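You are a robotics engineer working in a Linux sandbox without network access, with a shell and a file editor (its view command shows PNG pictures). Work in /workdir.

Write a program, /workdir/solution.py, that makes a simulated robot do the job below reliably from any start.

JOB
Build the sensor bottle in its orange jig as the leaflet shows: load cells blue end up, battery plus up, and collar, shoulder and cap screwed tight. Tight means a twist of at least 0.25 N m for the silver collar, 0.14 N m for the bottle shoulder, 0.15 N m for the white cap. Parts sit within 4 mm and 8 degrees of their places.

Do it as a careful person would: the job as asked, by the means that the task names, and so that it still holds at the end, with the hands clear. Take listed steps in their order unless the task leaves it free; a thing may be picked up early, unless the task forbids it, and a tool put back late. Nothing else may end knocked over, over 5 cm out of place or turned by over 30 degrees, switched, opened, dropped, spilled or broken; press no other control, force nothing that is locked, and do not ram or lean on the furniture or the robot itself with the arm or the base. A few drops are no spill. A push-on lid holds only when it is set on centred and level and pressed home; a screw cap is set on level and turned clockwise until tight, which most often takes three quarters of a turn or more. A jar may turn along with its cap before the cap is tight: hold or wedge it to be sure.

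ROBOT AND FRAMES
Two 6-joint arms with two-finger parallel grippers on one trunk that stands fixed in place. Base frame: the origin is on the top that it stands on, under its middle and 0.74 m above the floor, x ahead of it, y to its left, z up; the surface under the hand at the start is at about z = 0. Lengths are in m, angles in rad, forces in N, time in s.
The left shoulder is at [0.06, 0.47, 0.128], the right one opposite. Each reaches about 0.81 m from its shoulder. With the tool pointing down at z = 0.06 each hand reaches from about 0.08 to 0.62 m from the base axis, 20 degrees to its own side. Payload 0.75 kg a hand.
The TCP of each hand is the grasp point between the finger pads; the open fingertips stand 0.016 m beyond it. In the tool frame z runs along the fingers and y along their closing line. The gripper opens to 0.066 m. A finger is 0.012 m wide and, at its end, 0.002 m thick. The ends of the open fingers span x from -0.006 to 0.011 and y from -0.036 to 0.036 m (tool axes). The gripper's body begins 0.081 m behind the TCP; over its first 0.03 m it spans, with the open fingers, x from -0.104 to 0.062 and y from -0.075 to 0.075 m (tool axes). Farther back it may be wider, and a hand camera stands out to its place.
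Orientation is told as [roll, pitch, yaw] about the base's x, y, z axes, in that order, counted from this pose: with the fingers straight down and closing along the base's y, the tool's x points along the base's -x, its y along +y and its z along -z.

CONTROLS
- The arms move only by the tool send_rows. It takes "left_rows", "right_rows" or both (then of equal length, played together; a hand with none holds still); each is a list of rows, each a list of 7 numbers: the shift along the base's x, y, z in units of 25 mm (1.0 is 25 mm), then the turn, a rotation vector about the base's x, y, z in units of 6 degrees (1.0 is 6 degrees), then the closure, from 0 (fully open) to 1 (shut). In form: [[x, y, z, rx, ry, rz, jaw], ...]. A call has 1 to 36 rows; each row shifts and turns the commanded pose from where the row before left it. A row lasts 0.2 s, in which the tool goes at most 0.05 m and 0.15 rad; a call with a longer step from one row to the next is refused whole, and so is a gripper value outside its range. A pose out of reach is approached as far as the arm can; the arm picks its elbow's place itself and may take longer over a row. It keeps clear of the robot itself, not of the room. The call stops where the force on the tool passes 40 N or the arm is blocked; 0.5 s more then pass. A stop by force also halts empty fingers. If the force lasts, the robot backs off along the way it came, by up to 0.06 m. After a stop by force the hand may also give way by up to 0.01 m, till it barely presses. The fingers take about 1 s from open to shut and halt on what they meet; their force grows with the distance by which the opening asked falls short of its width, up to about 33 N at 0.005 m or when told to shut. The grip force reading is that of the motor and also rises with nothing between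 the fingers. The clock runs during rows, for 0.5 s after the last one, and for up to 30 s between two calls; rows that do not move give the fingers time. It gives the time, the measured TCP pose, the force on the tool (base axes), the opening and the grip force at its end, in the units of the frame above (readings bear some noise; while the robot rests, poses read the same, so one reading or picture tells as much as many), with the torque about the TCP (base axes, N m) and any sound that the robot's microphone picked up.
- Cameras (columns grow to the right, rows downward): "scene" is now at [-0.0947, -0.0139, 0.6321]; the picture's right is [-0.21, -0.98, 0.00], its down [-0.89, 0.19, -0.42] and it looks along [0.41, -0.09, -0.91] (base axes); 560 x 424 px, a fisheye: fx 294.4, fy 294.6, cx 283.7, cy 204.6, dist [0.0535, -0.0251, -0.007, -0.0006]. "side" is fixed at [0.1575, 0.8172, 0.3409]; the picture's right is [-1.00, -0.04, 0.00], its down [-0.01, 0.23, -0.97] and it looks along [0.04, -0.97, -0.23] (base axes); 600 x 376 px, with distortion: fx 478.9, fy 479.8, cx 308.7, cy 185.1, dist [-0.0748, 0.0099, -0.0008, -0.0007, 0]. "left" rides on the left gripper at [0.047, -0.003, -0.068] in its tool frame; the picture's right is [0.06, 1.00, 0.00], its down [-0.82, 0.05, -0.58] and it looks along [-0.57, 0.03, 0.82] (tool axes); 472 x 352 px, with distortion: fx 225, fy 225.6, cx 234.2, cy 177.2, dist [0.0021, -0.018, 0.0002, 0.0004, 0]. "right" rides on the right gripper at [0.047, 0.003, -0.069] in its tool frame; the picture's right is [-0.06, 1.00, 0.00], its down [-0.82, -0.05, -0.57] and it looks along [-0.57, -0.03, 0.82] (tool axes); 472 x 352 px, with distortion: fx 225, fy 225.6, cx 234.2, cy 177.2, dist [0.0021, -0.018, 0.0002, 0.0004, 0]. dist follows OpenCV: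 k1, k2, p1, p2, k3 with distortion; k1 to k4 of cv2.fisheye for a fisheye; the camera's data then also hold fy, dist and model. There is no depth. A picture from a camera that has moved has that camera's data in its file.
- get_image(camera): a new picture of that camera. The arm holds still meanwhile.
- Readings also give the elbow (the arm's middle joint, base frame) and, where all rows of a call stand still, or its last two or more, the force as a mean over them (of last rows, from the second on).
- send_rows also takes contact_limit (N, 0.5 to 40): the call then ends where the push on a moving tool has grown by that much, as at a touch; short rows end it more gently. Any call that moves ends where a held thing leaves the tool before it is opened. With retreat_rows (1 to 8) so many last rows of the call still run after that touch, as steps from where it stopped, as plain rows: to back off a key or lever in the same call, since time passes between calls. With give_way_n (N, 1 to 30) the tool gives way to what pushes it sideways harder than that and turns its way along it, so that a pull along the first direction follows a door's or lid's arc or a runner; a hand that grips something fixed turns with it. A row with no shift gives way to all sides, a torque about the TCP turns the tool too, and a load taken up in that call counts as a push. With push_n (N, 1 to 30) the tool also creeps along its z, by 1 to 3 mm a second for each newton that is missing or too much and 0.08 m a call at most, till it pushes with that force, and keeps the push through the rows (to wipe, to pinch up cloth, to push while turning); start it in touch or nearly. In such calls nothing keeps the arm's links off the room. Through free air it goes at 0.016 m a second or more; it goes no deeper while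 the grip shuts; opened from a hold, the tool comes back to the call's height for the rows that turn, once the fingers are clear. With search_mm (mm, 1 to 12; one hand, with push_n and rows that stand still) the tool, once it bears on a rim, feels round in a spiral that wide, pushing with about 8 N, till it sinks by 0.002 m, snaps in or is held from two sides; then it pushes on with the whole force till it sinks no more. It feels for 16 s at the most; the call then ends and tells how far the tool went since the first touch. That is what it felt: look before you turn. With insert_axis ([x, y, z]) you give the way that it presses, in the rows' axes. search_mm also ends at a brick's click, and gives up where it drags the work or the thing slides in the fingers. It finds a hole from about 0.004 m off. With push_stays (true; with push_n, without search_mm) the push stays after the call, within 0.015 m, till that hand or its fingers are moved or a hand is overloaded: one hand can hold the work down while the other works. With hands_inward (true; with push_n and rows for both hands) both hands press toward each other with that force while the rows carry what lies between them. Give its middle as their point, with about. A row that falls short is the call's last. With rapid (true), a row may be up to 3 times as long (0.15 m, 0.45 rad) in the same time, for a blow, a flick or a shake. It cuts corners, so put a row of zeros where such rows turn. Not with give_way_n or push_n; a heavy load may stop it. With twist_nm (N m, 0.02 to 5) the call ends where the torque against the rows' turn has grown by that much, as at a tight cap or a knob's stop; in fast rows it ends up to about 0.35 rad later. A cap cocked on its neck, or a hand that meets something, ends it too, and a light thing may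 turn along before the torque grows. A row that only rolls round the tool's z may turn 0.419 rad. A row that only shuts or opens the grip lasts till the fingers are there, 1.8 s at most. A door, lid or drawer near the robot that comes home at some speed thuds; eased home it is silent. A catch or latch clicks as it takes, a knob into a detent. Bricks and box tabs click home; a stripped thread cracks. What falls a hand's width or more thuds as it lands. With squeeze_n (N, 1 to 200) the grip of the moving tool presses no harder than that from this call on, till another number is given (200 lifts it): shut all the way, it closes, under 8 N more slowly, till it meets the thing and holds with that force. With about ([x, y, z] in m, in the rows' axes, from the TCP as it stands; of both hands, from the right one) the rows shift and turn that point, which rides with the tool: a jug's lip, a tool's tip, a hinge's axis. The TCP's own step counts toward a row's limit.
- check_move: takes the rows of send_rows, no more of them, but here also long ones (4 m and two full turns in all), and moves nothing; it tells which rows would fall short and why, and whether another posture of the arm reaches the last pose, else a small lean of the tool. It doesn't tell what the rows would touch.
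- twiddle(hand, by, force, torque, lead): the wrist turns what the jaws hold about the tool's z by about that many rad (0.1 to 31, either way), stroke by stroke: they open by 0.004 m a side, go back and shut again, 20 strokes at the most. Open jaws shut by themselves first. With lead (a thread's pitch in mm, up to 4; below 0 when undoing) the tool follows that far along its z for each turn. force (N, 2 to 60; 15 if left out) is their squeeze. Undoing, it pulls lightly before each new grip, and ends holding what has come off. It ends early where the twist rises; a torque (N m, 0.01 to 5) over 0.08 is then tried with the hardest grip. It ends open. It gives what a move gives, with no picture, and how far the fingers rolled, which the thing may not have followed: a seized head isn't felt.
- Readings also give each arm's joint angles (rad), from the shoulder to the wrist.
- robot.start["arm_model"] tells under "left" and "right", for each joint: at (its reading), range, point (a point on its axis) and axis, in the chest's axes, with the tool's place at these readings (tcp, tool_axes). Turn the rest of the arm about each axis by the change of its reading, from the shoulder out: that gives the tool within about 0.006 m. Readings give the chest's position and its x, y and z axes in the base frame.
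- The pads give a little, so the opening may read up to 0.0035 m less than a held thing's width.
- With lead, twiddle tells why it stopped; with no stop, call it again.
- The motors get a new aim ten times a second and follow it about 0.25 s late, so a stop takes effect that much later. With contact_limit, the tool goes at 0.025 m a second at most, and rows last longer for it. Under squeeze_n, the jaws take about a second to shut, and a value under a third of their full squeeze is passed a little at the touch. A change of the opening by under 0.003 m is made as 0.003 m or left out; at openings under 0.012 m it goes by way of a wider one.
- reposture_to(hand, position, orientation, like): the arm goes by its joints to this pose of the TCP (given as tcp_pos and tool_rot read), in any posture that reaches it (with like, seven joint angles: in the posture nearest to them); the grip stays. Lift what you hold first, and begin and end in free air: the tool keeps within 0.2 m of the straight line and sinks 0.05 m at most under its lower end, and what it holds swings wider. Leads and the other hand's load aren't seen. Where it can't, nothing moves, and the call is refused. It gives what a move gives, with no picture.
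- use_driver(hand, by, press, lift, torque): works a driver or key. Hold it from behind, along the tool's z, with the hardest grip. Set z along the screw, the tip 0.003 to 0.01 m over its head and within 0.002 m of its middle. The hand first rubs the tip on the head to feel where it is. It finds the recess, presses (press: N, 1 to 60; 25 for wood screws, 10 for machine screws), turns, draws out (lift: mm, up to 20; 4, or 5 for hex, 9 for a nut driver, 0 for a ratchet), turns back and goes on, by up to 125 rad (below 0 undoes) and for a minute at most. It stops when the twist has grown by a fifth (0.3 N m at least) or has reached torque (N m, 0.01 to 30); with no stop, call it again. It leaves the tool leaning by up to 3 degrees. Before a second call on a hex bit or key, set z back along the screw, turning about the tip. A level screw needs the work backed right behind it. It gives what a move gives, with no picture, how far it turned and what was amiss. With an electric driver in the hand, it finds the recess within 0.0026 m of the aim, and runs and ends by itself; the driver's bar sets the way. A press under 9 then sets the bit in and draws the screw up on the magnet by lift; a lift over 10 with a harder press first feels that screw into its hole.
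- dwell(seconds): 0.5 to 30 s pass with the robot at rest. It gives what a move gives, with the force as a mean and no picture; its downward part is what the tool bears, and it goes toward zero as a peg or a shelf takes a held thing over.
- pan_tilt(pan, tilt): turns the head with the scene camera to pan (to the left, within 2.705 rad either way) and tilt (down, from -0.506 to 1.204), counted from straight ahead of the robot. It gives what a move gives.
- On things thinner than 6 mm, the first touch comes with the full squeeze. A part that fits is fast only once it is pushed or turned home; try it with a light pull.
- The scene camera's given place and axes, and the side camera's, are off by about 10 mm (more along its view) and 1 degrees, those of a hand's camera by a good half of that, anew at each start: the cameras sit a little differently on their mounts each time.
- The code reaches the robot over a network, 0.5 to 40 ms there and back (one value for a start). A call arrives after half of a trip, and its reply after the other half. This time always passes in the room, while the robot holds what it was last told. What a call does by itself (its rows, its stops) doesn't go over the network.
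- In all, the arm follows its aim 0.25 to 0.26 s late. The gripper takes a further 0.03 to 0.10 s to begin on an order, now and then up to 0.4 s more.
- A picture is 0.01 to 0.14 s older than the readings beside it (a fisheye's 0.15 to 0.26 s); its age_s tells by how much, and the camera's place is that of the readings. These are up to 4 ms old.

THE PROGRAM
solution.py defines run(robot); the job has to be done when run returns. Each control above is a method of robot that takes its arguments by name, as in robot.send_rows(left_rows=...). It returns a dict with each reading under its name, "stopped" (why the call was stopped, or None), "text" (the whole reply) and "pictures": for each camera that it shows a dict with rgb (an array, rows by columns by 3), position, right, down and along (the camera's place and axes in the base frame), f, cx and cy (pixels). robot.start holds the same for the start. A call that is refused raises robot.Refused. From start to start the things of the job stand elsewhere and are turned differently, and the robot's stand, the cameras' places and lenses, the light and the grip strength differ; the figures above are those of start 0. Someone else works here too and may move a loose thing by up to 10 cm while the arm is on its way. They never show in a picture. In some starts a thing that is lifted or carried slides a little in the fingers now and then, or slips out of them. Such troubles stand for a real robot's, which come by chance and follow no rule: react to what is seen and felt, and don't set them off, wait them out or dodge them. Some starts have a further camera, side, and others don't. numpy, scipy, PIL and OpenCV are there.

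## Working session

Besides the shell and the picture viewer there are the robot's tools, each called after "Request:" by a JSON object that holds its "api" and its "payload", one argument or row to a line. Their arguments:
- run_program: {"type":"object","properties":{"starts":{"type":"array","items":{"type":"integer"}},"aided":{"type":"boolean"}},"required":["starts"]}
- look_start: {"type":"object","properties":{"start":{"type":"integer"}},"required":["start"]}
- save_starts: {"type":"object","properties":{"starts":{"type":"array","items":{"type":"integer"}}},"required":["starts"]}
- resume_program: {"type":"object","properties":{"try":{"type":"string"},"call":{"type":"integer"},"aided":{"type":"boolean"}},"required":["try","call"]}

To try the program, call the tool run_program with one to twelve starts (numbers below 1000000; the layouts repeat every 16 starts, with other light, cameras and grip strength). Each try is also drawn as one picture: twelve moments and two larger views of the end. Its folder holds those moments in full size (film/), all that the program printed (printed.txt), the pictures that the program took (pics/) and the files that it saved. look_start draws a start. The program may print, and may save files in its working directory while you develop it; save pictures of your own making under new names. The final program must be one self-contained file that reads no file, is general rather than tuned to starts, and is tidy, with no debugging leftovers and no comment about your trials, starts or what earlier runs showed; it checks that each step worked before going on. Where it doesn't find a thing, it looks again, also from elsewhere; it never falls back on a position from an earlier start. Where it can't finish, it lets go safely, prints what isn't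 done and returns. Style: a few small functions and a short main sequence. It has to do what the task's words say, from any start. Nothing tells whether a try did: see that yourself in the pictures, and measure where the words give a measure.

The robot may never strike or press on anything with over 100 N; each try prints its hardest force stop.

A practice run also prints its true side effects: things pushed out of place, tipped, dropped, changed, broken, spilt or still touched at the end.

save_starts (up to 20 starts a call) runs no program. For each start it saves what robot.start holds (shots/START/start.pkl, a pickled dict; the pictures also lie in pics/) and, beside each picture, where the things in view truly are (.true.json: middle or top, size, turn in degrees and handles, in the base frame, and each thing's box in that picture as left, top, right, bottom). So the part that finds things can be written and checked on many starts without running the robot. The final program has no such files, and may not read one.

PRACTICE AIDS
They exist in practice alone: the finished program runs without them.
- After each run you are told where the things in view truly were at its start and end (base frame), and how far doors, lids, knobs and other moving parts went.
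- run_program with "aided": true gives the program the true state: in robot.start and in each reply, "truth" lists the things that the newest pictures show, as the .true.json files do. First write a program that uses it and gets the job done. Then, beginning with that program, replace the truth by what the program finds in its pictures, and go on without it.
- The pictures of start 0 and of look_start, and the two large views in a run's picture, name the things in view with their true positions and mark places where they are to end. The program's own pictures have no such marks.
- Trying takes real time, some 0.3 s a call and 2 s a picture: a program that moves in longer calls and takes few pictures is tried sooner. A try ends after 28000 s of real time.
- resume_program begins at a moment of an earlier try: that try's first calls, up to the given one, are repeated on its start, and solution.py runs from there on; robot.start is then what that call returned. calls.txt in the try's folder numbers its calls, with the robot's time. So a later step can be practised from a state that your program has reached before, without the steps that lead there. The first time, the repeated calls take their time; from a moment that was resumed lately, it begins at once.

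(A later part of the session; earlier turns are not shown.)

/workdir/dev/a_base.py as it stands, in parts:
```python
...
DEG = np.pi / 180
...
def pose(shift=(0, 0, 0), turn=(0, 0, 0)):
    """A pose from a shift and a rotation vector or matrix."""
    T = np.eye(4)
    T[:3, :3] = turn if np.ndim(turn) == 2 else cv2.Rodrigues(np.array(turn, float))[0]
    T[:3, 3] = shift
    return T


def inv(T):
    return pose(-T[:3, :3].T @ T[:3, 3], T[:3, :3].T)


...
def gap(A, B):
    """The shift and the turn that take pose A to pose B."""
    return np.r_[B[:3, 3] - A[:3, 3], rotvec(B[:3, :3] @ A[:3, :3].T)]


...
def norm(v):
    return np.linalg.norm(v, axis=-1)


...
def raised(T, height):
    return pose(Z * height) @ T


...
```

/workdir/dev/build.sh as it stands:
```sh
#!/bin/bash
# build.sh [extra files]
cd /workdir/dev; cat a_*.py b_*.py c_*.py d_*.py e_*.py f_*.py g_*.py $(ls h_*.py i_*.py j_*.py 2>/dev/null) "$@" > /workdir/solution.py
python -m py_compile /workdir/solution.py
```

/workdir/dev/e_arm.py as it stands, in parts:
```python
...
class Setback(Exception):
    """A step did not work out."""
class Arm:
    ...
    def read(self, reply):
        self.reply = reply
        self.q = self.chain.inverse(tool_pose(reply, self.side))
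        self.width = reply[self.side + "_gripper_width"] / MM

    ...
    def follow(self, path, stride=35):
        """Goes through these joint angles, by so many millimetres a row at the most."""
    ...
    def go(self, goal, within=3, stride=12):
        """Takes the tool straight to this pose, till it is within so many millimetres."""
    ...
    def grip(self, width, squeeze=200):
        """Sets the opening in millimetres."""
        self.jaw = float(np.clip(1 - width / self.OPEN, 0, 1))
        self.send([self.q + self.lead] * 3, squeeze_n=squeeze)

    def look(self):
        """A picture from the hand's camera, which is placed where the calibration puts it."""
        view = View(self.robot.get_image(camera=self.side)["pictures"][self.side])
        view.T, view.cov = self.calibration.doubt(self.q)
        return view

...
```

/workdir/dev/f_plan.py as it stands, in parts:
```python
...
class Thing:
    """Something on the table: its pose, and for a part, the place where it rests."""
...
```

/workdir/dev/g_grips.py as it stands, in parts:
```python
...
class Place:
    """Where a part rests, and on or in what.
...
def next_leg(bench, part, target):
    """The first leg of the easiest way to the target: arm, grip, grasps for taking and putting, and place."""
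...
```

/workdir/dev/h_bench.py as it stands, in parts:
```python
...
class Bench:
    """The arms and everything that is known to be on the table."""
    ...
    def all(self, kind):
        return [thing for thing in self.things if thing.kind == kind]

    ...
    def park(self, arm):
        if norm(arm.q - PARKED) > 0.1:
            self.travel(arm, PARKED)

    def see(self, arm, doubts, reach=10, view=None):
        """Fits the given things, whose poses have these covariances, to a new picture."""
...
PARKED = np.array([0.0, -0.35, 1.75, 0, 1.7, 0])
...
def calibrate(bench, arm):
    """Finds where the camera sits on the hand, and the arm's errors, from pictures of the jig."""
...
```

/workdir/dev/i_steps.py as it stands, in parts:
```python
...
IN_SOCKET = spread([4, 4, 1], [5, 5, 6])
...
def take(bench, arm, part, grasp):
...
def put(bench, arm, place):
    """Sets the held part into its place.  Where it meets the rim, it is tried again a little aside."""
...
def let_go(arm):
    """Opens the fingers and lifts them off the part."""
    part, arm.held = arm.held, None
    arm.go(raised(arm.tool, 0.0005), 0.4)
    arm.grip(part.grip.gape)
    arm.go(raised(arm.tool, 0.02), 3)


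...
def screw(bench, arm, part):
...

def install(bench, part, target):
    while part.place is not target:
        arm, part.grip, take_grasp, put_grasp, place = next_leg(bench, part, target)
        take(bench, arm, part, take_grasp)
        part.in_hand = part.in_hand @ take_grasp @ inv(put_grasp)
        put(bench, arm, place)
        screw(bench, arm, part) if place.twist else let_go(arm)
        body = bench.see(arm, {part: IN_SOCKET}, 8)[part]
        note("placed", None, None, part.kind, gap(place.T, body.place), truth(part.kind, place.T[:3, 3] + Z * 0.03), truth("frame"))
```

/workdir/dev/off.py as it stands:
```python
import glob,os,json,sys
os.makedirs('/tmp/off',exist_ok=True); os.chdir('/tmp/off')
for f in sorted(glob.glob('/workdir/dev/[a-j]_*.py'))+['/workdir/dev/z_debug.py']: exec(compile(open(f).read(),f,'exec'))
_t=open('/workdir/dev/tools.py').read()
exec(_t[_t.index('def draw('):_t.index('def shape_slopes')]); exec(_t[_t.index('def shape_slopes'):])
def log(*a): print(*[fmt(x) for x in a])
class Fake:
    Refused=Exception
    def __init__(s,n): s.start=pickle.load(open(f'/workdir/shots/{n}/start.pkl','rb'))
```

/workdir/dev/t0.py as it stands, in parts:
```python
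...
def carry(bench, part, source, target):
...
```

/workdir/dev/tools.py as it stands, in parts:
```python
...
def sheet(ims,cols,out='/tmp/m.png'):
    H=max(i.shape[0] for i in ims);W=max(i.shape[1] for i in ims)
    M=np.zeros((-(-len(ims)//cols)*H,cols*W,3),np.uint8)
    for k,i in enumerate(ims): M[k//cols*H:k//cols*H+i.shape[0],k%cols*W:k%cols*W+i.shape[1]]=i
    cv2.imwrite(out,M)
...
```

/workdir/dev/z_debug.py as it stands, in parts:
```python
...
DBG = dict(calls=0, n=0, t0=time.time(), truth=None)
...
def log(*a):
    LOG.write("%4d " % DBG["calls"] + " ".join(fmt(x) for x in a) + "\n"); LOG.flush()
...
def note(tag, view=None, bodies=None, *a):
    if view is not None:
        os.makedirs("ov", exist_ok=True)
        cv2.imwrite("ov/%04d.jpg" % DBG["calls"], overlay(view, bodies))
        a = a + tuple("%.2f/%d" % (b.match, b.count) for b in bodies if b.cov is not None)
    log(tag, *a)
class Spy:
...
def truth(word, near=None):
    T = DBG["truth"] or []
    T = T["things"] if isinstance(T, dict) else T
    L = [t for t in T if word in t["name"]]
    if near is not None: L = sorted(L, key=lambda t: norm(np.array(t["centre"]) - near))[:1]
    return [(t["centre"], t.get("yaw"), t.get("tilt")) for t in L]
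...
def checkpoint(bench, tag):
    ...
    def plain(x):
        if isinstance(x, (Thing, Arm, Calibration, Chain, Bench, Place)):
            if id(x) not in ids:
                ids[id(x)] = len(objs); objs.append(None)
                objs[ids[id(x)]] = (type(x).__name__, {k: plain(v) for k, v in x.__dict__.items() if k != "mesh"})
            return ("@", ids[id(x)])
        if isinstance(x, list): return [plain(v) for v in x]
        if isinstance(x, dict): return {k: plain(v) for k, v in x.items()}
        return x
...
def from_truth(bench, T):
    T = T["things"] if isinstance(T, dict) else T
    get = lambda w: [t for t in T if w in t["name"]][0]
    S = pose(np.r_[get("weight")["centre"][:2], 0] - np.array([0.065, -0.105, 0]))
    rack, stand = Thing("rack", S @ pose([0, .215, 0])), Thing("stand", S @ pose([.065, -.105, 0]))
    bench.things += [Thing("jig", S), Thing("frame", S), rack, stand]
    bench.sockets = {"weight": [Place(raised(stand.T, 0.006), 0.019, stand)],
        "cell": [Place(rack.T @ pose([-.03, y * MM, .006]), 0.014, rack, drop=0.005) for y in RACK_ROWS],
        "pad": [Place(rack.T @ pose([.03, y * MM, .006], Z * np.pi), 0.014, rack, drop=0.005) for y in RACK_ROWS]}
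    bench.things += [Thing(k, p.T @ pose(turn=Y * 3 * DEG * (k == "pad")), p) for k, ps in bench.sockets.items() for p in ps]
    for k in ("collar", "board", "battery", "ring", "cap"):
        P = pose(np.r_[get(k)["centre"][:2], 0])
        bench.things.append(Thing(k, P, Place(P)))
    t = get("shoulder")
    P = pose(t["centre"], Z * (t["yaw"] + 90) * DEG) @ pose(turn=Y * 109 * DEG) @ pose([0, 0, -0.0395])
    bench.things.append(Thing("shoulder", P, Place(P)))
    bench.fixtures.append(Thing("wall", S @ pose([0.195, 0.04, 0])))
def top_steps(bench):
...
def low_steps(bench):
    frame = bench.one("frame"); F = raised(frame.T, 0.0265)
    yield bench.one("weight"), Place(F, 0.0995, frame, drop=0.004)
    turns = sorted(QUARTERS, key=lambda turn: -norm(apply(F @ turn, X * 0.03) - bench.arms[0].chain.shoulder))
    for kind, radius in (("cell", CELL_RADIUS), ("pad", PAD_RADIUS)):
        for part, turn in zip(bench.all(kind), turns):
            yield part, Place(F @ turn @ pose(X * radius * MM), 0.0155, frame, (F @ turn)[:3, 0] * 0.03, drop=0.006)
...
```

Request:
{"api": "run_program", "payload": {
  "starts": [17,18,19,22,23,26,30,31],
  "aided": true
}}

```text
start 17: the program ran to its end; ended at 10 s after 5 calls; force stops 0; side effects: none; picture: runs/033_start17/film.png
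truly, at the start (base frame, m): load cell middle [0.225, 0.278, 0.038], turned 0.0 degrees; black grip pad middle [0.281, 0.277, 0.051], turned 180.0 degrees; load cell middle [0.225, 0.223, 0.038], turned 0.0 degrees; black grip pad middle [0.281, 0.222, 0.051], turned 180.0 degrees; load cell middle [0.225, 0.168, 0.038], turned 0.0 degrees; black grip pad middle [0.281, 0.168, 0.051], turned 180.0 degrees; load cell middle [0.225, 0.113, 0.038], turned 0.0 degrees; black grip pad middle [0.281, 0.112, 0.051], turned 180.0 degrees; brass weight middle [0.32, -0.125, 0.062], turned -90.0 degrees; purple sensor board middle [0.381, 0.012, 0.007], turned 135.0 degrees; yellow battery middle [0.397, -0.059, 0.011], turned -1.0 degrees; teal light ring middle [0.106, -0.047, 0.005], turned -2.0 degrees; silver collar middle [0.023, -0.248, 0.015], turned 31.0 degrees; bottle shoulder middle [0.269, -0.312, 0.025], turned -138.0 degrees; white cap middle [0.185, -0.118, 0.009], turned 29.0 degrees; bottle frame middle [0.255, -0.02, 0.066], turned -90.0 degrees
truly, at the end (base frame, m): load cell middle [0.225, 0.278, 0.038], turned 0.0 degrees; black grip pad middle [0.281, 0.277, 0.051], turned 180.0 degrees; load cell middle [0.225, 0.223, 0.038], turned 0.0 degrees; black grip pad middle [0.281, 0.222, 0.051], turned 180.0 degrees; load cell middle [0.225, 0.168, 0.038], turned 0.0 degrees; black grip pad middle [0.281, 0.168, 0.051], turned 180.0 degrees; load cell middle [0.225, 0.113, 0.038], turned 0.0 degrees; black grip pad middle [0.281, 0.112, 0.051], turned 180.0 degrees; brass weight middle [0.32, -0.125, 0.062], turned -90.0 degrees; purple sensor board middle [0.381, 0.012, 0.007], turned 135.0 degrees; yellow battery middle [0.397, -0.059, 0.011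], turned -1.0 degrees; teal light ring middle [0.106, -0.047, 0.005], turned -2.0 degrees; silver collar middle [0.023, -0.248, 0.015], turned 31.0 degrees; bottle shoulder middle [0.269, -0.312, 0.025], turned -138.0 degrees; white cap middle [0.185, -0.118, 0.009], turned 29.0 degrees; oscilloscope scale knob middle [0.509, -0.545, 0.115], turned to 0.0 degrees (shut 0.0, open 270.0)
truly, parts that move: oscilloscope scale knob turns from 0 (shut) to 270 (open) degrees: 0 at the start, 0 to 0 on the way, 0 at the end

start 18: the program ran to its end; ended at 4 s after 5 calls; force stops 0; side effects: none; picture: runs/033_start18/film.png
truly, at the start (base frame, m): load cell middle [0.225, 0.378, 0.038], turned 0.0 degrees; black grip pad middle [0.281, 0.378, 0.051], turned 180.0 degrees; load cell middle [0.225, 0.323, 0.038], turned 0.0 degrees; black grip pad middle [0.281, 0.322, 0.051], turned 180.0 degrees; load cell middle [0.225, 0.268, 0.038], turned 0.0 degrees; black grip pad middle [0.281, 0.268, 0.051], turned 180.0 degrees; load cell middle [0.225, 0.213, 0.038], turned 0.0 degrees; black grip pad middle [0.281, 0.212, 0.051], turned 180.0 degrees; brass weight middle [0.32, -0.025, 0.062], turned -90.0 degrees; purple sensor board middle [0.089, -0.09, 0.007], turned -52.0 degrees; yellow battery middle [0.294, -0.14, 0.011], turned -60.0 degrees; teal light ring middle [0.237, -0.089, 0.005], turned 83.0 degrees; silver collar middle [0.129, 0.051, 0.015], turned -132.0 degrees; bottle shoulder middle [0.159, -0.324, 0.025], turned -63.0 degrees; white cap middle [0.452, -0.103, 0.009], turned 63.0 degrees; oscilloscope time knob middle [0.504, -0.486, 0.115], turned to 0.0 degrees (shut 0.0, open 270.0)
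truly, at the end (base frame, m): load cell middle [0.225, 0.378, 0.038], turned 0.0 degrees; black grip pad middle [0.281, 0.378, 0.051], turned 180.0 degrees; load cell middle [0.225, 0.323, 0.038], turned 0.0 degrees; black grip pad middle [0.281, 0.322, 0.051], turned 180.0 degrees; load cell middle [0.225, 0.268, 0.038], turned 0.0 degrees; black grip pad middle [0.281, 0.268, 0.051], turned 180.0 degrees; load cell middle [0.225, 0.213, 0.038], turned 0.0 degrees; black grip pad middle [0.281, 0.212, 0.051], turned 180.0 degrees; brass weight middle [0.32, -0.025, 0.062], turned -90.0 degrees; purple sensor board middle [0.089, -0.09, 0.007], turned -52.0 degrees; yellow battery middle [0.294, -0.14, 0.011], turned -60.0 degrees; teal light ring middle [0.237, -0.089, 0.005], turned 83.0 degrees; silver collar middle [0.129, 0.051, 0.015], turned -132.0 degrees; bottle shoulder middle [0.159, -0.324, 0.025], turned -63.0 degrees; white cap middle [0.452, -0.103, 0.009], turned 63.0 degrees; oscilloscope time knob middle [0.504, -0.486, 0.115], turned to 0.0 degrees (shut 0.0, open 270.0)
truly, parts that move: oscilloscope time knob turns from 0 (shut) to 270 (open) degrees: 0 at the start, 0 to 0 on the way, 0 at the end

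start 19: the program ran to its end; ended at 10 s after 5 calls; force stops 0; side effects: none; picture: runs/033_start19/film.png
truly, at the start (base frame, m): load cell middle [0.275, 0.177, 0.038], turned 0.0 degrees; black grip pad middle [0.331, 0.177, 0.051], turned 180.0 degrees; load cell middle [0.275, 0.122, 0.038], turned 0.0 degrees; black grip pad middle [0.331, 0.122, 0.051], turned 180.0 degrees; load cell middle [0.275, 0.067, 0.038], turned 0.0 degrees; black grip pad middle [0.331, 0.067, 0.051], turned 180.0 degrees; load cell middle [0.275, 0.012, 0.038], turned 0.0 degrees; black grip pad middle [0.331, 0.012, 0.051], turned 180.0 degrees; brass weight middle [0.37, -0.225, 0.062], turned -90.0 degrees; purple sensor board middle [0.154, -0.132, 0.007], turned -48.0 degrees; yellow battery middle [0.431, -0.204, 0.011], turned -153.0 degrees; teal light ring middle [0.254, -0.551, 0.005], turned -116.0 degrees; silver collar middle [0.425, -0.053, 0.015], turned -146.0 degrees; bottle shoulder middle [0.263, -0.436, 0.025], turned -138.0 degrees; white cap middle [0.272, -0.231, 0.009], turned 132.0 degrees; bottle frame middle [0.305, -0.12, 0.066], turned -90.0 degrees
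truly, at the end (base frame, m): load cell middle [0.275, 0.177, 0.038], turned 0.0 degrees; black grip pad middle [0.331, 0.177, 0.051], turned 180.0 degrees; load cell middle [0.275, 0.122, 0.038], turned 0.0 degrees; black grip pad middle [0.331, 0.122, 0.051], turned 180.0 degrees; load cell middle [0.275, 0.067, 0.038], turned 0.0 degrees; black grip pad middle [0.331, 0.067, 0.051], turned 180.0 degrees; load cell middle [0.275, 0.012, 0.038], turned 0.0 degrees; black grip pad middle [0.331, 0.012, 0.051], turned 180.0 degrees; brass weight middle [0.37, -0.225, 0.062], turned -90.0 degrees; purple sensor board middle [0.154, -0.132, 0.007], turned -48.0 degrees; yellow battery middle [0.431, -0.204, 0.011], turned -153.0 degrees; teal light ring middle [0.254, -0.551, 0.005], turned -116.0 degrees; silver collar middle [0.425, -0.053, 0.015], turned -146.0 degrees; bottle shoulder middle [0.263, -0.436, 0.025], turned -138.0 degrees; white cap middle [0.272, -0.231, 0.009], turned 132.0 degrees; oscilloscope scale knob middle [0.559, -0.645, 0.115], turned to 0.0 degrees (shut 0.0, open 270.0)
truly, parts that move: oscilloscope scale knob turns from 0 (shut) to 270 (open) degrees: 0 at the start, 0 to 0 on the way, 0 at the end

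start 22: the program ran to its end; ended at 11 s after 5 calls; force stops 0; side effects: none; picture: runs/033_start22/film.png
truly, at the start (base frame, m): load cell middle [0.225, 0.227, 0.038], turned 0.0 degrees; black grip pad middle [0.281, 0.227, 0.051], turned 180.0 degrees; load cell middle [0.225, 0.172, 0.038], turned 0.0 degrees; black grip pad middle [0.281, 0.172, 0.051], turned 180.0 degrees; load cell middle [0.225, 0.117, 0.038], turned 0.0 degrees; black grip pad middle [0.281, 0.117, 0.051], turned 180.0 degrees; load cell middle [0.225, 0.062, 0.038], turned 0.0 degrees; black grip pad middle [0.281, 0.062, 0.051], turned 180.0 degrees; brass weight middle [0.32, -0.175, 0.062], turned -90.0 degrees; purple sensor board middle [0.345, -0.49, 0.007], turned 62.0 degrees; yellow battery middle [0.296, -0.358, 0.011], turned -135.0 degrees; teal light ring middle [0.455, -0.25, 0.005], turned 172.0 degrees; silver collar middle [0.18, -0.173, 0.015], turned -57.0 degrees; bottle shoulder middle [0.332, 0.025, 0.025], turned 109.0 degrees; white cap middle [0.154, -0.094, 0.009], turned -97.0 degrees; bottle leaflet middle [0.513, 0.06, 0.133], turned -91.0 degrees
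truly, at the end (base frame, m): load cell middle [0.225, 0.227, 0.038], turned 0.0 degrees; black grip pad middle [0.281, 0.227, 0.051], turned 180.0 degrees; load cell middle [0.225, 0.172, 0.038], turned 0.0 degrees; black grip pad middle [0.281, 0.172, 0.051], turned 180.0 degrees; load cell middle [0.225, 0.117, 0.038], turned 0.0 degrees; black grip pad middle [0.281, 0.117, 0.051], turned 180.0 degrees; load cell middle [0.225, 0.062, 0.038], turned 0.0 degrees; black grip pad middle [0.281, 0.062, 0.051], turned 180.0 degrees; brass weight middle [0.32, -0.175, 0.062], turned -90.0 degrees; purple sensor board middle [0.345, -0.49, 0.007], turned 62.0 degrees; yellow battery middle [0.296, -0.358, 0.011], turned -135.0 degrees; teal light ring middle [0.455, -0.25, 0.005], turned 172.0 degrees; silver collar middle [0.18, -0.173, 0.015], turned -57.0 degrees; bottle shoulder middle [0.332, 0.025, 0.025], turned 109.0 degrees; white cap middle [0.154, -0.094, 0.009], turned -97.0 degrees; oscilloscope scale knob middle [0.509, -0.595, 0.115], turned to 0.0 degrees (shut 0.0, open 270.0)
truly, parts that move: oscilloscope scale knob turns from 0 (shut) to 270 (open) degrees: 0 at the start, 0 to 0 on the way, 0 at the end

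start 23: the program ran to its end; ended at 10 s after 5 calls; force stops 0; side effects: none; picture: runs/033_start23/film.png
truly, at the start (base frame, m): load cell middle [0.225, 0.277, 0.038], turned 0.0 degrees; black grip pad middle [0.281, 0.277, 0.051], turned 180.0 degrees; load cell middle [0.225, 0.222, 0.038], turned 0.0 degrees; black grip pad middle [0.281, 0.222, 0.051], turned 180.0 degrees; load cell middle [0.225, 0.167, 0.038], turned 0.0 degrees; black grip pad middle [0.281, 0.167, 0.051], turned 180.0 degrees; load cell middle [0.225, 0.112, 0.038], turned 0.0 degrees; black grip pad middle [0.281, 0.112, 0.051], turned 180.0 degrees; brass weight middle [0.32, -0.125, 0.062], turned -90.0 degrees; purple sensor board middle [0.219, -0.235, 0.007], turned 66.0 degrees; yellow battery middle [0.422, -0.139, 0.011], turned 110.0 degrees; teal light ring middle [0.144, -0.025, 0.005], turned -167.0 degrees; silver collar middle [0.136, -0.19, 0.015], turned -176.0 degrees; bottle shoulder middle [0.418, 0.066, 0.025], turned 44.0 degrees; white cap middle [0.431, -0.277, 0.009], turned -141.0 degrees; bottle frame middle [0.255, -0.02, 0.066], turned -90.0 degrees
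truly, at the end (base frame, m): load cell middle [0.225, 0.277, 0.038], turned 0.0 degrees; black grip pad middle [0.281, 0.277, 0.051], turned 180.0 degrees; load cell middle [0.225, 0.222, 0.038], turned 0.0 degrees; black grip pad middle [0.281, 0.222, 0.051], turned 180.0 degrees; load cell middle [0.225, 0.167, 0.038], turned 0.0 degrees; black grip pad middle [0.281, 0.167, 0.051], turned 180.0 degrees; load cell middle [0.225, 0.112, 0.038], turned 0.0 degrees; black grip pad middle [0.281, 0.112, 0.051], turned 180.0 degrees; brass weight middle [0.32, -0.125, 0.062], turned -90.0 degrees; purple sensor board middle [0.219, -0.235, 0.007], turned 66.0 degrees; yellow battery middle [0.422, -0.139, 0.011], turned 110.0 degrees; teal light ring middle [0.144, -0.025, 0.005], turned -167.0 degrees; silver collar middle [0.136, -0.19, 0.015], turned -176.0 degrees; bottle shoulder middle [0.418, 0.066, 0.025], turned 44.0 degrees; white cap middle [0.431, -0.277, 0.009], turned -141.0 degrees; oscilloscope scale knob middle [0.509, -0.545, 0.115], turned to 0.0 degrees (shut 0.0, open 270.0)
truly, parts that move: oscilloscope scale knob turns from 0 (shut) to 270 (open) degrees: 0 at the start, 0 to 0 on the way, 0 at the end

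start 26: the program ran to its end; ended at 10 s after 5 calls; force stops 0; side effects: none; picture: runs/033_start26/film.png
truly, at the start (base frame, m): load cell middle [0.275, 0.327, 0.038], turned 0.0 degrees; black grip pad middle [0.331, 0.327, 0.051], turned 180.0 degrees; load cell middle [0.275, 0.272, 0.038], turned 0.0 degrees; black grip pad middle [0.331, 0.272, 0.051], turned 180.0 degrees; load cell middle [0.275, 0.217, 0.038], turned 0.0 degrees; black grip pad middle [0.331, 0.217, 0.051], turned 180.0 degrees; load cell middle [0.275, 0.162, 0.038], turned 0.0 degrees; black grip pad middle [0.331, 0.162, 0.051], turned 180.0 degrees; brass weight middle [0.37, -0.075, 0.062], turned -90.0 degrees; purple sensor board middle [0.336, -0.184, 0.007], turned 43.0 degrees; yellow battery middle [0.463, -0.047, 0.011], turned 69.0 degrees; teal light ring middle [0.179, -0.153, 0.005], turned 24.0 degrees; silver collar middle [0.148, -0.011, 0.015], turned 15.0 degrees; bottle shoulder middle [0.457, 0.066, 0.025], turned 10.0 degrees; white cap middle [0.427, -0.128, 0.009], turned -178.0 degrees; bottle frame middle [0.305, 0.03, 0.066], turned -90.0 degrees
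truly, at the end (base frame, m): load cell middle [0.275, 0.327, 0.038], turned 0.0 degrees; black grip pad middle [0.331, 0.327, 0.051], turned 180.0 degrees; load cell middle [0.275, 0.272, 0.038], turned 0.0 degrees; black grip pad middle [0.331, 0.272, 0.051], turned 180.0 degrees; load cell middle [0.275, 0.217, 0.038], turned 0.0 degrees; black grip pad middle [0.331, 0.217, 0.051], turned 180.0 degrees; load cell middle [0.275, 0.162, 0.038], turned 0.0 degrees; black grip pad middle [0.331, 0.162, 0.051], turned 180.0 degrees; brass weight middle [0.37, -0.075, 0.062], turned -90.0 degrees; purple sensor board middle [0.336, -0.184, 0.007], turned 43.0 degrees; yellow battery middle [0.463, -0.047, 0.011], turned 69.0 degrees; teal light ring middle [0.179, -0.153, 0.005], turned 24.0 degrees; silver collar middle [0.148, -0.011, 0.015], turned 15.0 degrees; bottle shoulder middle [0.457, 0.066, 0.025], turned 10.0 degrees; white cap middle [0.427, -0.128, 0.009], turned -178.0 degrees; oscilloscope scale knob middle [0.559, -0.495, 0.115], turned to 0.0 degrees (shut 0.0, open 270.0)
truly, parts that move: oscilloscope scale knob turns from 0 (shut) to 270 (open) degrees: 0 at the start, 0 to 0 on the way, 0 at the end

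start 30: the program ran to its end; ended at 9 s after 5 calls; force stops 0; side effects: none; picture: runs/033_start30/film.png
truly, at the start (base frame, m): load cell middle [0.125, 0.277, 0.038], turned 0.0 degrees; black grip pad middle [0.181, 0.277, 0.051], turned 180.0 degrees; load cell middle [0.125, 0.222, 0.038], turned 0.0 degrees; black grip pad middle [0.181, 0.222, 0.051], turned 180.0 degrees; load cell middle [0.125, 0.167, 0.038], turned 0.0 degrees; black grip pad middle [0.181, 0.167, 0.051], turned 180.0 degrees; load cell middle [0.125, 0.112, 0.038], turned 0.0 degrees; black grip pad middle [0.181, 0.112, 0.051], turned 180.0 degrees; brass weight middle [0.22, -0.125, 0.062], turned -90.0 degrees; purple sensor board middle [0.124, -0.317, 0.007], turned 20.0 degrees; yellow battery middle [-0.003, -0.129, 0.011], turned 165.0 degrees; teal light ring middle [0.284, -0.254, 0.005], turned -75.0 degrees; silver collar middle [0.313, 0.062, 0.015], turned 108.0 degrees; bottle shoulder middle [-0.073, -0.176, 0.025], turned -41.0 degrees; white cap middle [-0.064, -0.322, 0.009], turned -86.0 degrees; bottle leaflet middle [0.481, 0.038, 0.133], turned -91.0 degrees
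truly, at the end (base frame, m): load cell middle [0.125, 0.277, 0.038], turned 0.0 degrees; black grip pad middle [0.181, 0.277, 0.051], turned 180.0 degrees; load cell middle [0.125, 0.222, 0.038], turned 0.0 degrees; black grip pad middle [0.181, 0.222, 0.051], turned 180.0 degrees; load cell middle [0.125, 0.167, 0.038], turned 0.0 degrees; black grip pad middle [0.181, 0.167, 0.051], turned 180.0 degrees; load cell middle [0.125, 0.112, 0.038], turned 0.0 degrees; black grip pad middle [0.181, 0.112, 0.051], turned 180.0 degrees; brass weight middle [0.22, -0.125, 0.062], turned -90.0 degrees; purple sensor board middle [0.124, -0.317, 0.007], turned 20.0 degrees; yellow battery middle [-0.003, -0.129, 0.011], turned 165.0 degrees; teal light ring middle [0.284, -0.254, 0.005], turned -75.0 degrees; silver collar middle [0.313, 0.062, 0.015], turned 108.0 degrees; bottle shoulder middle [-0.073, -0.176, 0.025], turned -41.0 degrees; white cap middle [-0.064, -0.322, 0.009], turned -86.0 degrees; oscilloscope scale knob middle [0.409, -0.545, 0.115], turned to 0.0 degrees (shut 0.0, open 270.0)
truly, parts that move: oscilloscope scale knob turns from 0 (shut) to 270 (open) degrees: 0 at the start, 0 to 0 on the way, 0 at the end

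start 31: the program ran to its end; ended at 9 s after 5 calls; force stops 0; side effects: none; picture: runs/033_start31/film.png
truly, at the start (base frame, m): load cell middle [0.175, 0.327, 0.038], turned 0.0 degrees; black grip pad middle [0.231, 0.327, 0.051], turned 180.0 degrees; load cell middle [0.175, 0.272, 0.038], turned 0.0 degrees; black grip pad middle [0.231, 0.272, 0.051], turned 180.0 degrees; load cell middle [0.175, 0.217, 0.038], turned 0.0 degrees; black grip pad middle [0.231, 0.217, 0.051], turned 180.0 degrees; load cell middle [0.175, 0.162, 0.038], turned 0.0 degrees; black grip pad middle [0.231, 0.162, 0.051], turned 180.0 degrees; brass weight middle [0.27, -0.075, 0.062], turned -90.0 degrees; purple sensor board middle [0.056, -0.319, 0.007], turned 96.0 degrees; yellow battery middle [0.363, -0.153, 0.011], turned -69.0 degrees; teal light ring middle [0.253, -0.319, 0.005], turned 147.0 degrees; silver collar middle [0.122, -0.106, 0.015], turned -143.0 degrees; bottle shoulder middle [-0.057, -0.153, 0.025], turned 113.0 degrees; white cap middle [0.108, 0.038, 0.009], turned -142.0 degrees; bottle frame middle [0.205, 0.03, 0.066], turned -90.0 degrees
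truly, at the end (base frame, m): load cell middle [0.175, 0.327, 0.038], turned 0.0 degrees; black grip pad middle [0.231, 0.327, 0.051], turned 180.0 degrees; load cell middle [0.175, 0.272, 0.038], turned 0.0 degrees; black grip pad middle [0.231, 0.272, 0.051], turned 180.0 degrees; load cell middle [0.175, 0.217, 0.038], turned 0.0 degrees; black grip pad middle [0.231, 0.217, 0.051], turned 180.0 degrees; load cell middle [0.175, 0.162, 0.038], turned 0.0 degrees; black grip pad middle [0.231, 0.162, 0.051], turned 180.0 degrees; brass weight middle [0.27, -0.075, 0.062], turned -90.0 degrees; purple sensor board middle [0.056, -0.319, 0.007], turned 96.0 degrees; yellow battery middle [0.363, -0.153, 0.011], turned -69.0 degrees; teal light ring middle [0.253, -0.319, 0.005], turned 147.0 degrees; silver collar middle [0.122, -0.106, 0.015], turned -143.0 degrees; bottle shoulder middle [-0.057, -0.153, 0.025], turned 113.0 degrees; white cap middle [0.108, 0.038, 0.009], turned -142.0 degrees; oscilloscope scale knob middle [0.459, -0.495, 0.115], turned to 0.0 degrees (shut 0.0, open 270.0)
truly, parts that move: oscilloscope scale knob turns from 0 (shut) to 270 (open) degrees: 0 at the start, 0 to 0 on the way, 0 at the end
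```

```bash
cd /workdir; cat > /tmp/h.py <<'E'
exec(open('/workdir/dev/off.py').read())
ims=[]
for n in (17,19,23,26,30,31):
    st,out=pickle.load(open(f'/workdir/runs/033_start{n}/survey.pkl','rb'))
    ims.append(out[1][0]['rgb'][...,::-1]); print(n,out[1][0]['position'],out[1][0]['along'],[ (t['centre'],t['size'],t['yaw'],t['tilt']) for t in (out[1][1]['things'] if isinstance(out[1][1],dict) else out[1][1]) if 'leaflet' in t['name']])
sheet(ims,3)
for f in glob.glob('/workdir/shots/*/pics/*.true.json'):
    T=json.load(open(f)); T=T['things'] if isinstance(T,dict) else T
    for t in T:
        if 'leaflet' in t['name']: print(f[15:30],t['centre'],t['size'],t['yaw'],t['tilt'])
E
python /tmp/h.py
```

```text
17 [-0.1 -0.   0.6] [ 0.3 -0.2 -0.9] []
19 [-0.1 -0.   0.6] [ 0.3 -0.2 -0.9] []
23 [-0.1 -0.   0.6] [ 0.3 -0.2 -0.9] []
26 [-0.1 -0.   0.6] [ 0.3 -0.2 -0.9] []
30 [-0.1 -0.   0.6] [ 0.3 -0.2 -0.9] []
31 [-0.1 -0.   0.6] [ 0.3 -0.2 -0.9] []
9/pics/000_side [0.5, 0.059, 0.133] [0.42, 0.193, 0.265] -93.0 0
9/pics/000_scen [0.5, 0.059, 0.133] [0.42, 0.193, 0.265] -93.0 0
9/pics/000_righ [0.5, 0.059, 0.133] [0.42, 0.193, 0.265] -93.0 0
9/pics/000_left [0.5, 0.059, 0.133] [0.42, 0.193, 0.265] -93.0 0
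```

View /tmp/m.png

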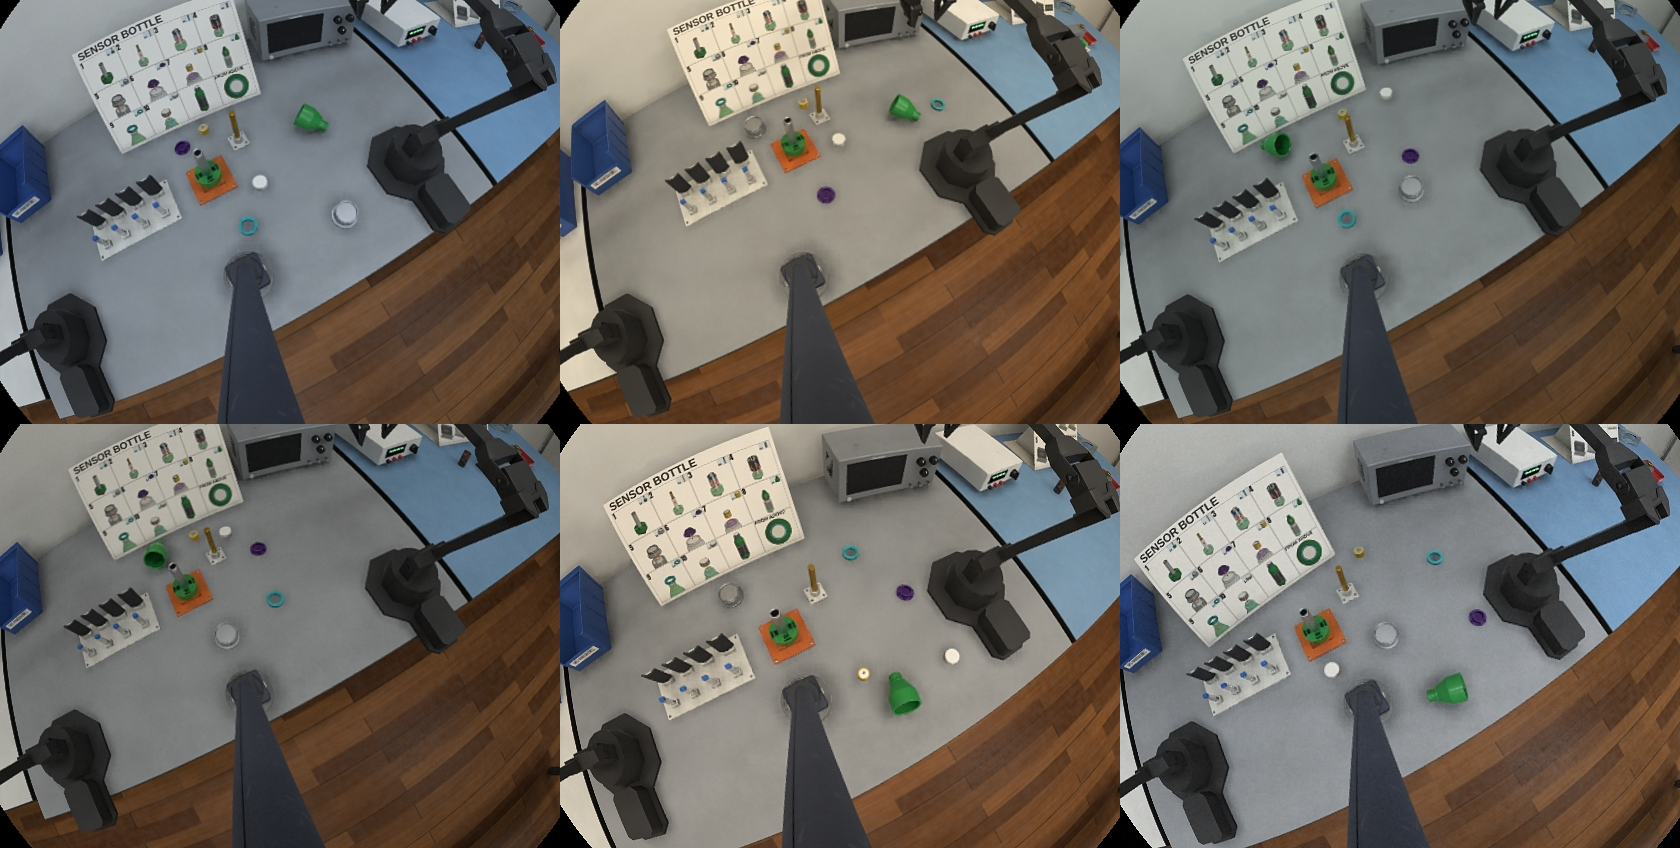

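```bash
cd /workdir/dev; python - <<'E'
s=open('i_steps.py').read()
i=s.index('def install(')
s=s[:i]+'''def carry(bench, part, arm, grip, take_grasp, put_grasp, place):
    part.grip = grip
    take(bench, arm, part, take_grasp)
    part.in_hand = part.in_hand @ take_grasp @ inv(put_grasp)
    put(bench, arm, place)
    screw(bench, arm, part) if place.twist else let_go(arm)
    body = bench.see(arm, {part: IN_SOCKET}, 8)[part]
    note("PLACED", None, None, part.kind, gap(place.T, body.place), truth(part.kind, place.T[:3, 3] + Z * 0.03), truth("frame"))


def recover(bench, part):
    for arm in bench.arms:
        if arm.held:
            arm.held = None
            arm.grip(max(part.grip.gape, arm.width + 5))
        if norm(arm.q - PARKED) > 0.1:
            arm.go(raised(arm.tool, 0.02), 4)
            arm.look()
            bench.park(arm)
    find(bench, part)


def install(bench, part, target):
    """Brings the part to its place, by as many legs and tries as it takes."""
    setbacks = 0
    while part.place is not target:
        try:
            carry(bench, part, *next_leg(bench, part, target))
        except Setback as setback:
            note("SETBACK", None, None, setback)
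            setbacks += 1
            if setbacks > 2:
                raise
            recover(bench, part)
'''
open('i_steps.py','w').write(s)
s=open('z_debug.py').read()
s+='''def find(bench, part):
    bench.robot.get_image(camera="scene")
    others = [t.T[:3, 3] for t in bench.all(part.kind) if t is not part]
    L = [t for t in truth(part.kind) if all(norm(np.array(t[0])[:2] - o[:2]) > 0.008 for o in others)]
    log("FIND", part.kind, L)
    c, yaw, tilt = L[0]
    if part.kind == "shoulder" and abs(tilt - 109) < 5:
        part.T = pose(c, Z * (yaw + 90) * DEG) @ pose(turn=Y * 109 * DEG) @ pose([0, 0, -0.0395])
    elif part.kind in bench.sockets:
        near = [p for p in bench.sockets[part.kind] if norm(p.T[:2, 3] - c[:2]) < 0.008]
        if not near or tilt > 10: raise Setback("lost")
        part.T, part.place = near[0].T, near[0]
        return
    elif tilt < 5 and c[2] < 0.045:
        part.T = pose([c[0], c[1], 0])
    else: raise Setback("lost")
    part.place = Place(part.T)
'''
s=s.replace('''    bench.fixtures.append(Thing("wall", S @ pose([0.195, 0.04, 0])))''','''    bench.fixtures.append(Thing("wall", S @ pose([0.195, 0.04, 0])))''')
open('z_debug.py','w').write(s)
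E
cat > t8.py <<'E'

def run(robot):
    import itertools
    robot = Spy(robot)
    bench = Bench(robot)
    from_truth(bench, DBG["truth"])
    for arm in bench.arms: arm.follow([np.r_[arm.q[0], PARKED[1:]], PARKED])
    for arm in bench.arms: calibrate(bench, arm)
    checkpoint(bench, "calibrated")
    for i, (part, target) in enumerate(itertools.chain(low_steps(bench), top_steps(bench))):
        try:
            install(bench, part, target)
        except Setback as e:
            log("GAVE UP", part.kind, e)
            if part.kind not in ("cell", "pad"): return
            bench.things.remove(part)
        checkpoint(bench, "%d%s" % (i, part.kind))
E
./build.sh z_debug.py t8.py
```

```text
(no output)
```

Request:
{"api": "run_program", "payload": {
  "starts": [1,4],
  "aided": true
}}

```text
start 1: the program crashed; ended at 160 s after 91 calls; force stops 0; side effects: none; picture: runs/034_start1/film.png
truly, at the start (base frame, m): load cell middle [0.225, 0.277, 0.038], turned 0.0 degrees; black grip pad middle [0.281, 0.277, 0.051], turned 180.0 degrees; load cell middle [0.225, 0.222, 0.038], turned 0.0 degrees; black grip pad middle [0.281, 0.222, 0.051], turned 180.0 degrees; load cell middle [0.225, 0.167, 0.038], turned 0.0 degrees; black grip pad middle [0.281, 0.167, 0.051], turned 180.0 degrees; load cell middle [0.225, 0.112, 0.038], turned 0.0 degrees; black grip pad middle [0.281, 0.112, 0.051], turned 180.0 degrees; brass weight middle [0.32, -0.125, 0.062], turned -90.0 degrees; purple sensor board middle [0.381, 0.012, 0.007], turned 135.0 degrees; yellow battery middle [0.397, -0.059, 0.011], turned -1.0 degrees; teal light ring middle [0.106, -0.047, 0.005], turned -2.0 degrees; silver collar middle [0.023, -0.248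, 0.015], turned 31.0 degrees; bottle shoulder middle [0.269, -0.312, 0.025], turned -138.0 degrees; white cap middle [0.185, -0.118, 0.009], turned 29.0 degrees; bottle frame middle [0.255, -0.02, 0.066], turned -90.0 degrees
truly, at the end (base frame, m): load cell middle [0.225, 0.277, 0.038], turned 0.0 degrees; black grip pad middle [0.281, 0.277, 0.051], turned 180.0 degrees; load cell middle [0.225, 0.222, 0.038], turned 0.0 degrees; black grip pad middle [0.281, 0.222, 0.051], turned 180.0 degrees; load cell middle [0.225, 0.167, 0.038], turned 0.0 degrees; black grip pad middle [0.281, 0.167, 0.051], turned 180.0 degrees; load cell middle [0.225, 0.112, 0.038], turned 0.0 degrees; black grip pad middle [0.281, 0.112, 0.051], turned 180.0 degrees; brass weight middle [0.255, -0.02, 0.082], turned -70.0 degrees; purple sensor board middle [0.381, 0.012, 0.007], turned 135.0 degrees; yellow battery middle [0.397, -0.059, 0.011], turned -1.0 degrees; teal light ring middle [0.106, -0.047, 0.005], turned -2.0 degrees; silver collar middle [0.023, -0.248, 0.015], turned 31.0 degrees; bottle shoulder middle [0.269, -0.312, 0.025], turned -138.0 degrees; white cap middle [0.185, -0.118, 0.009], turned 29.0 degrees; bottle frame middle [0.255, -0.02, 0.066], turned -90.0 degrees
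truly, parts that move: oscilloscope scale knob turns from 0 (shut) to 270 (open) degrees: 0 at the start, 0 to 0 on the way, 0 at the end
Traceback (most recent call last):
  File "solution.py", line 1412, in run
    checkpoint(bench, "%d%s" % (i, part.kind))
    ~~~~~~~~~~^^^^^^^^^^^^^^^^^^^^^^^^^^^^^^^^
  File "solution.py", line 1324, in checkpoint
    pickle.dump((DBG["calls"], objs), open("state_%s.pkl" % tag, "wb"))
    ~~~~~~~~~~~^^^^^^^^^^^^^^^^^^^^^^^^^^^^^^^^^^^^^^^^^^^^^^^^^^^^^^^^
_pickle.PicklingError: Can't pickle <class '<run_path>.Grip'>: import of module '<run_path>' failed

start 4: the program crashed; ended at 159 s after 99 calls; force stops 0; side effects: none; picture: runs/034_start4/film.png
truly, at the start (base frame, m): load cell middle [0.275, 0.227, 0.038], turned 0.0 degrees; black grip pad middle [0.331, 0.227, 0.051], turned 180.0 degrees; load cell middle [0.275, 0.172, 0.038], turned 0.0 degrees; black grip pad middle [0.331, 0.172, 0.051], turned 180.0 degrees; load cell middle [0.275, 0.117, 0.038], turned 0.0 degrees; black grip pad middle [0.331, 0.117, 0.051], turned 180.0 degrees; load cell middle [0.275, 0.062, 0.038], turned 0.0 degrees; black grip pad middle [0.331, 0.062, 0.051], turned 180.0 degrees; brass weight middle [0.37, -0.175, 0.062], turned -90.0 degrees; purple sensor board middle [0.109, -0.338, 0.007], turned 53.0 degrees; yellow battery middle [0.117, -0.083, 0.011], turned -64.0 degrees; teal light ring middle [0.426, -0.006, 0.005], turned 146.0 degrees; silver collar middle [0.191, -0.06, 0.015], turned 159.0 degrees; bottle shoulder middle [0.255, -0.333, 0.025], turned -92.0 degrees; white cap middle [0.162, -0.141, 0.009], turned -161.0 degrees; bottle frame middle [0.305, -0.07, 0.066], turned -90.0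 degrees
truly, at the end (base frame, m): load cell middle [0.275, 0.227, 0.038], turned 0.0 degrees; black grip pad middle [0.331, 0.227, 0.051], turned 180.0 degrees; load cell middle [0.275, 0.172, 0.038], turned 0.0 degrees; black grip pad middle [0.331, 0.172, 0.051], turned 180.0 degrees; load cell middle [0.275, 0.117, 0.038], turned 0.0 degrees; black grip pad middle [0.331, 0.117, 0.051], turned 180.0 degrees; load cell middle [0.275, 0.062, 0.038], turned 0.0 degrees; black grip pad middle [0.331, 0.062, 0.051], turned 180.0 degrees; brass weight middle [0.304, -0.07, 0.082], turned -72.0 degrees; purple sensor board middle [0.109, -0.338, 0.007], turned 53.0 degrees; yellow battery middle [0.117, -0.083, 0.011], turned -64.0 degrees; teal light ring middle [0.426, -0.006, 0.005], turned 146.0 degrees; silver collar middle [0.191, -0.06, 0.015], turned 159.0 degrees; bottle shoulder middle [0.255, -0.333, 0.025], turned -92.0 degrees; white cap middle [0.162, -0.141, 0.009], turned -161.0 degrees; bottle frame middle [0.305, -0.07, 0.066], turned -90.0 degrees
truly, parts that move: oscilloscope level knob turns from 0 (shut) to 270 (open) degrees: 0 at the start, 0 to 0 on the way, 0 at the end
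Traceback (most recent call last):
  File "solution.py", line 1412, in run
    checkpoint(bench, "%d%s" % (i, part.kind))
    ~~~~~~~~~~^^^^^^^^^^^^^^^^^^^^^^^^^^^^^^^^
  File "solution.py", line 1324, in checkpoint
    pickle.dump((DBG["calls"], objs), open("state_%s.pkl" % tag, "wb"))
    ~~~~~~~~~~~^^^^^^^^^^^^^^^^^^^^^^^^^^^^^^^^^^^^^^^^^^^^^^^^^^^^^^^^
_pickle.PicklingError: Can't pickle <class '<run_path>.Grip'>: import of module '<run_path>' failed
```

```bash
cd /workdir; grep -hE "plan|PECK|PLACED|SETBACK|FIND|GAVE|stroke|STOPPED|===" runs/034_start1/log.txt | cut -c1-200 | sed 's/ mm / /; s/ deg\]/]/'
```

```text
  27 === checkpoint calibrated real 66 s
  27 plan weight 0.40 right w14 t10 -> direct
  84 PECK weight height 6.1 [[1.4 2.4 6.1] [ 1.4 -0.7  0.2]] [2.9, 6.3, 10.6]
  91 PLACED weight [[-0.2  0.1 -0.3] [ 0.2 -0.  -0.4]] [([0.255, -0.02, 0.082], -70.0, 0)] [([0.255, -0.02, 0.066], -90.0, 0)]
```

```bash
cd /workdir/dev; sed -i 's/(Thing, Arm, Calibration, Chain, Bench, Place))/(Thing, Arm, Calibration, Chain, Bench, Place, Grip))/' z_debug.py; ./build.sh z_debug.py t8.py; cat > /workdir/dev/show.sh <<'E'
#!/bin/bash
# show.sh rundir [pattern]
grep -hE "${2:-plan|PECK|PLACED|SETBACK|FIND|GAVE|stroke|STOPPED}" /workdir/runs/$1/log.txt | sed 's/ mm / /g; s/ deg\]/]/g; s/\[ */[/g; s/  */ /g; s/\[(\[0.[0-9]*, -*0.[0-9]*, 0.066\], -90.0, 0)\]//' | cut -c1-${3:-190}
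E
chmod +x show.sh
```

```text
(no output)
```

Request:
{"api": "run_program", "payload": {
  "starts": [1,4],
  "aided": true
}}

```text
start 1: the program ran to its end; ended at 683 s after 588 calls; force stops 0; side effects: none; picture: runs/035_start1/film.png
truly, at the start (base frame, m): load cell middle [0.225, 0.277, 0.038], turned 0.0 degrees; black grip pad middle [0.281, 0.277, 0.051], turned 180.0 degrees; load cell middle [0.225, 0.222, 0.038], turned 0.0 degrees; black grip pad middle [0.281, 0.222, 0.051], turned 180.0 degrees; load cell middle [0.225, 0.167, 0.038], turned 0.0 degrees; black grip pad middle [0.281, 0.167, 0.051], turned 180.0 degrees; load cell middle [0.225, 0.112, 0.038], turned 0.0 degrees; black grip pad middle [0.281, 0.112, 0.051], turned 180.0 degrees; brass weight middle [0.32, -0.125, 0.062], turned -90.0 degrees; purple sensor board middle [0.381, 0.012, 0.007], turned 135.0 degrees; yellow battery middle [0.397, -0.059, 0.011], turned -1.0 degrees; teal light ring middle [0.106, -0.047, 0.005], turned -2.0 degrees; silver collar middle [0.023, -0.248, 0.015], turned 31.0 degrees; bottle shoulder middle [0.269, -0.312, 0.025], turned -138.0 degrees; white cap middle [0.185, -0.118, 0.009], turned 29.0 degrees; bottle frame middle [0.255, -0.02, 0.066], turned -90.0 degrees
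truly, at the end (base frame, m): load cell middle [0.255, -0.004, 0.058], turned -89.0 degrees; black grip pad middle [0.254, 0.006, 0.072], turned 92.0 degrees; load cell middle [0.238, -0.02, 0.058], turned -179.0 degrees; black grip pad middle [0.229, -0.021, 0.072], turned -177.0 degrees; load cell middle [0.271, -0.02, 0.058], turned 1.0 degrees; black grip pad middle [0.281, -0.02, 0.072], turned 1.0 degrees; load cell middle [0.255, -0.037, 0.058], turned 91.0 degrees; black grip pad middle [0.255, -0.046, 0.072], turned -90.0 degrees; brass weight middle [0.255, -0.02, 0.082], turned -69.0 degrees; purple sensor board middle [0.381, 0.012, 0.007], turned 135.0 degrees; yellow battery middle [0.397, -0.059, 0.011], turned -1.0 degrees; teal light ring middle [0.106, -0.047, 0.005], turned -2.0 degrees; silver collar middle [0.255, -0.02, 0.135], turned -140.0 degrees; bottle shoulder middle [0.269, -0.312, 0.025], turned -138.0 degrees; white cap middle [0.185, -0.118, 0.009], turned 29.0 degrees; oscilloscope scale knob middle [0.509, -0.545, 0.115], turned to 0.0 degrees (shut 0.0, open 270.0)
truly, parts that move: oscilloscope scale knob turns from 0 (shut) to 270 (open) degrees: 0 at the start, 0 to 0 on the way, 0 at the end

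start 4: the program ran to its end; ended at 835 s after 716 calls; force stops 0; side effects: none; picture: runs/035_start4/film.png
truly, at the start (base frame, m): load cell middle [0.275, 0.227, 0.038], turned 0.0 degrees; black grip pad middle [0.331, 0.227, 0.051], turned 180.0 degrees; load cell middle [0.275, 0.172, 0.038], turned 0.0 degrees; black grip pad middle [0.331, 0.172, 0.051], turned 180.0 degrees; load cell middle [0.275, 0.117, 0.038], turned 0.0 degrees; black grip pad middle [0.331, 0.117, 0.051], turned 180.0 degrees; load cell middle [0.275, 0.062, 0.038], turned 0.0 degrees; black grip pad middle [0.331, 0.062, 0.051], turned 180.0 degrees; brass weight middle [0.37, -0.175, 0.062], turned -90.0 degrees; purple sensor board middle [0.109, -0.338, 0.007], turned 53.0 degrees; yellow battery middle [0.117, -0.083, 0.011], turned -64.0 degrees; teal light ring middle [0.426, -0.006, 0.005], turned 146.0 degrees; silver collar middle [0.191, -0.06, 0.015], turned 159.0 degrees; bottle shoulder middle [0.255, -0.333, 0.025], turned -92.0 degrees; white cap middle [0.162, -0.141, 0.009], turned -161.0 degrees; bottle frame middle [0.305, -0.07, 0.066], turned -90.0 degrees
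truly, at the end (base frame, m): load cell middle [0.305, -0.054, 0.058], turned -91.0 degrees; black grip pad middle [0.305, -0.044, 0.072], turned 89.0 degrees; load cell middle [0.288, -0.07, 0.058], turned -1.0 degrees; black grip pad middle [0.279, -0.07, 0.072], turned 179.0 degrees; load cell middle [0.243, 0.064, 0.014], turned 180.0 degrees; black grip pad middle [0.331, -0.07, 0.072], turned -1.0 degrees; load cell middle [0.305, -0.087, 0.058], turned 89.0 degrees; black grip pad middle [0.304, -0.096, 0.072], turned -91.0 degrees; brass weight middle [0.305, -0.07, 0.082], turned -69.0 degrees; purple sensor board middle [0.109, -0.338, 0.007], turned 53.0 degrees; yellow battery middle [0.117, -0.083, 0.011], turned -64.0 degrees; teal light ring middle [0.426, -0.006, 0.005], turned 146.0 degrees; silver collar middle [0.305, -0.07, 0.131], turned 66.0 degrees; bottle shoulder middle [0.255, -0.333, 0.025], turned -92.0 degrees; white cap middle [0.162, -0.141, 0.009], turned -161.0 degrees; oscilloscope scale knob middle [0.559, -0.595, 0.115], turned to 0.0 degrees (shut 0.0, open 270.0)
truly, parts that move: oscilloscope level knob turns from 0 (shut) to 270 (open) degrees: 0 at the start, 0 to 0 on the way, 0 at the end; oscilloscope scale knob turns from 0 (shut) to 270 (open) degrees: 0 at the start, 0 to 0 on the way, 0 at the end
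```

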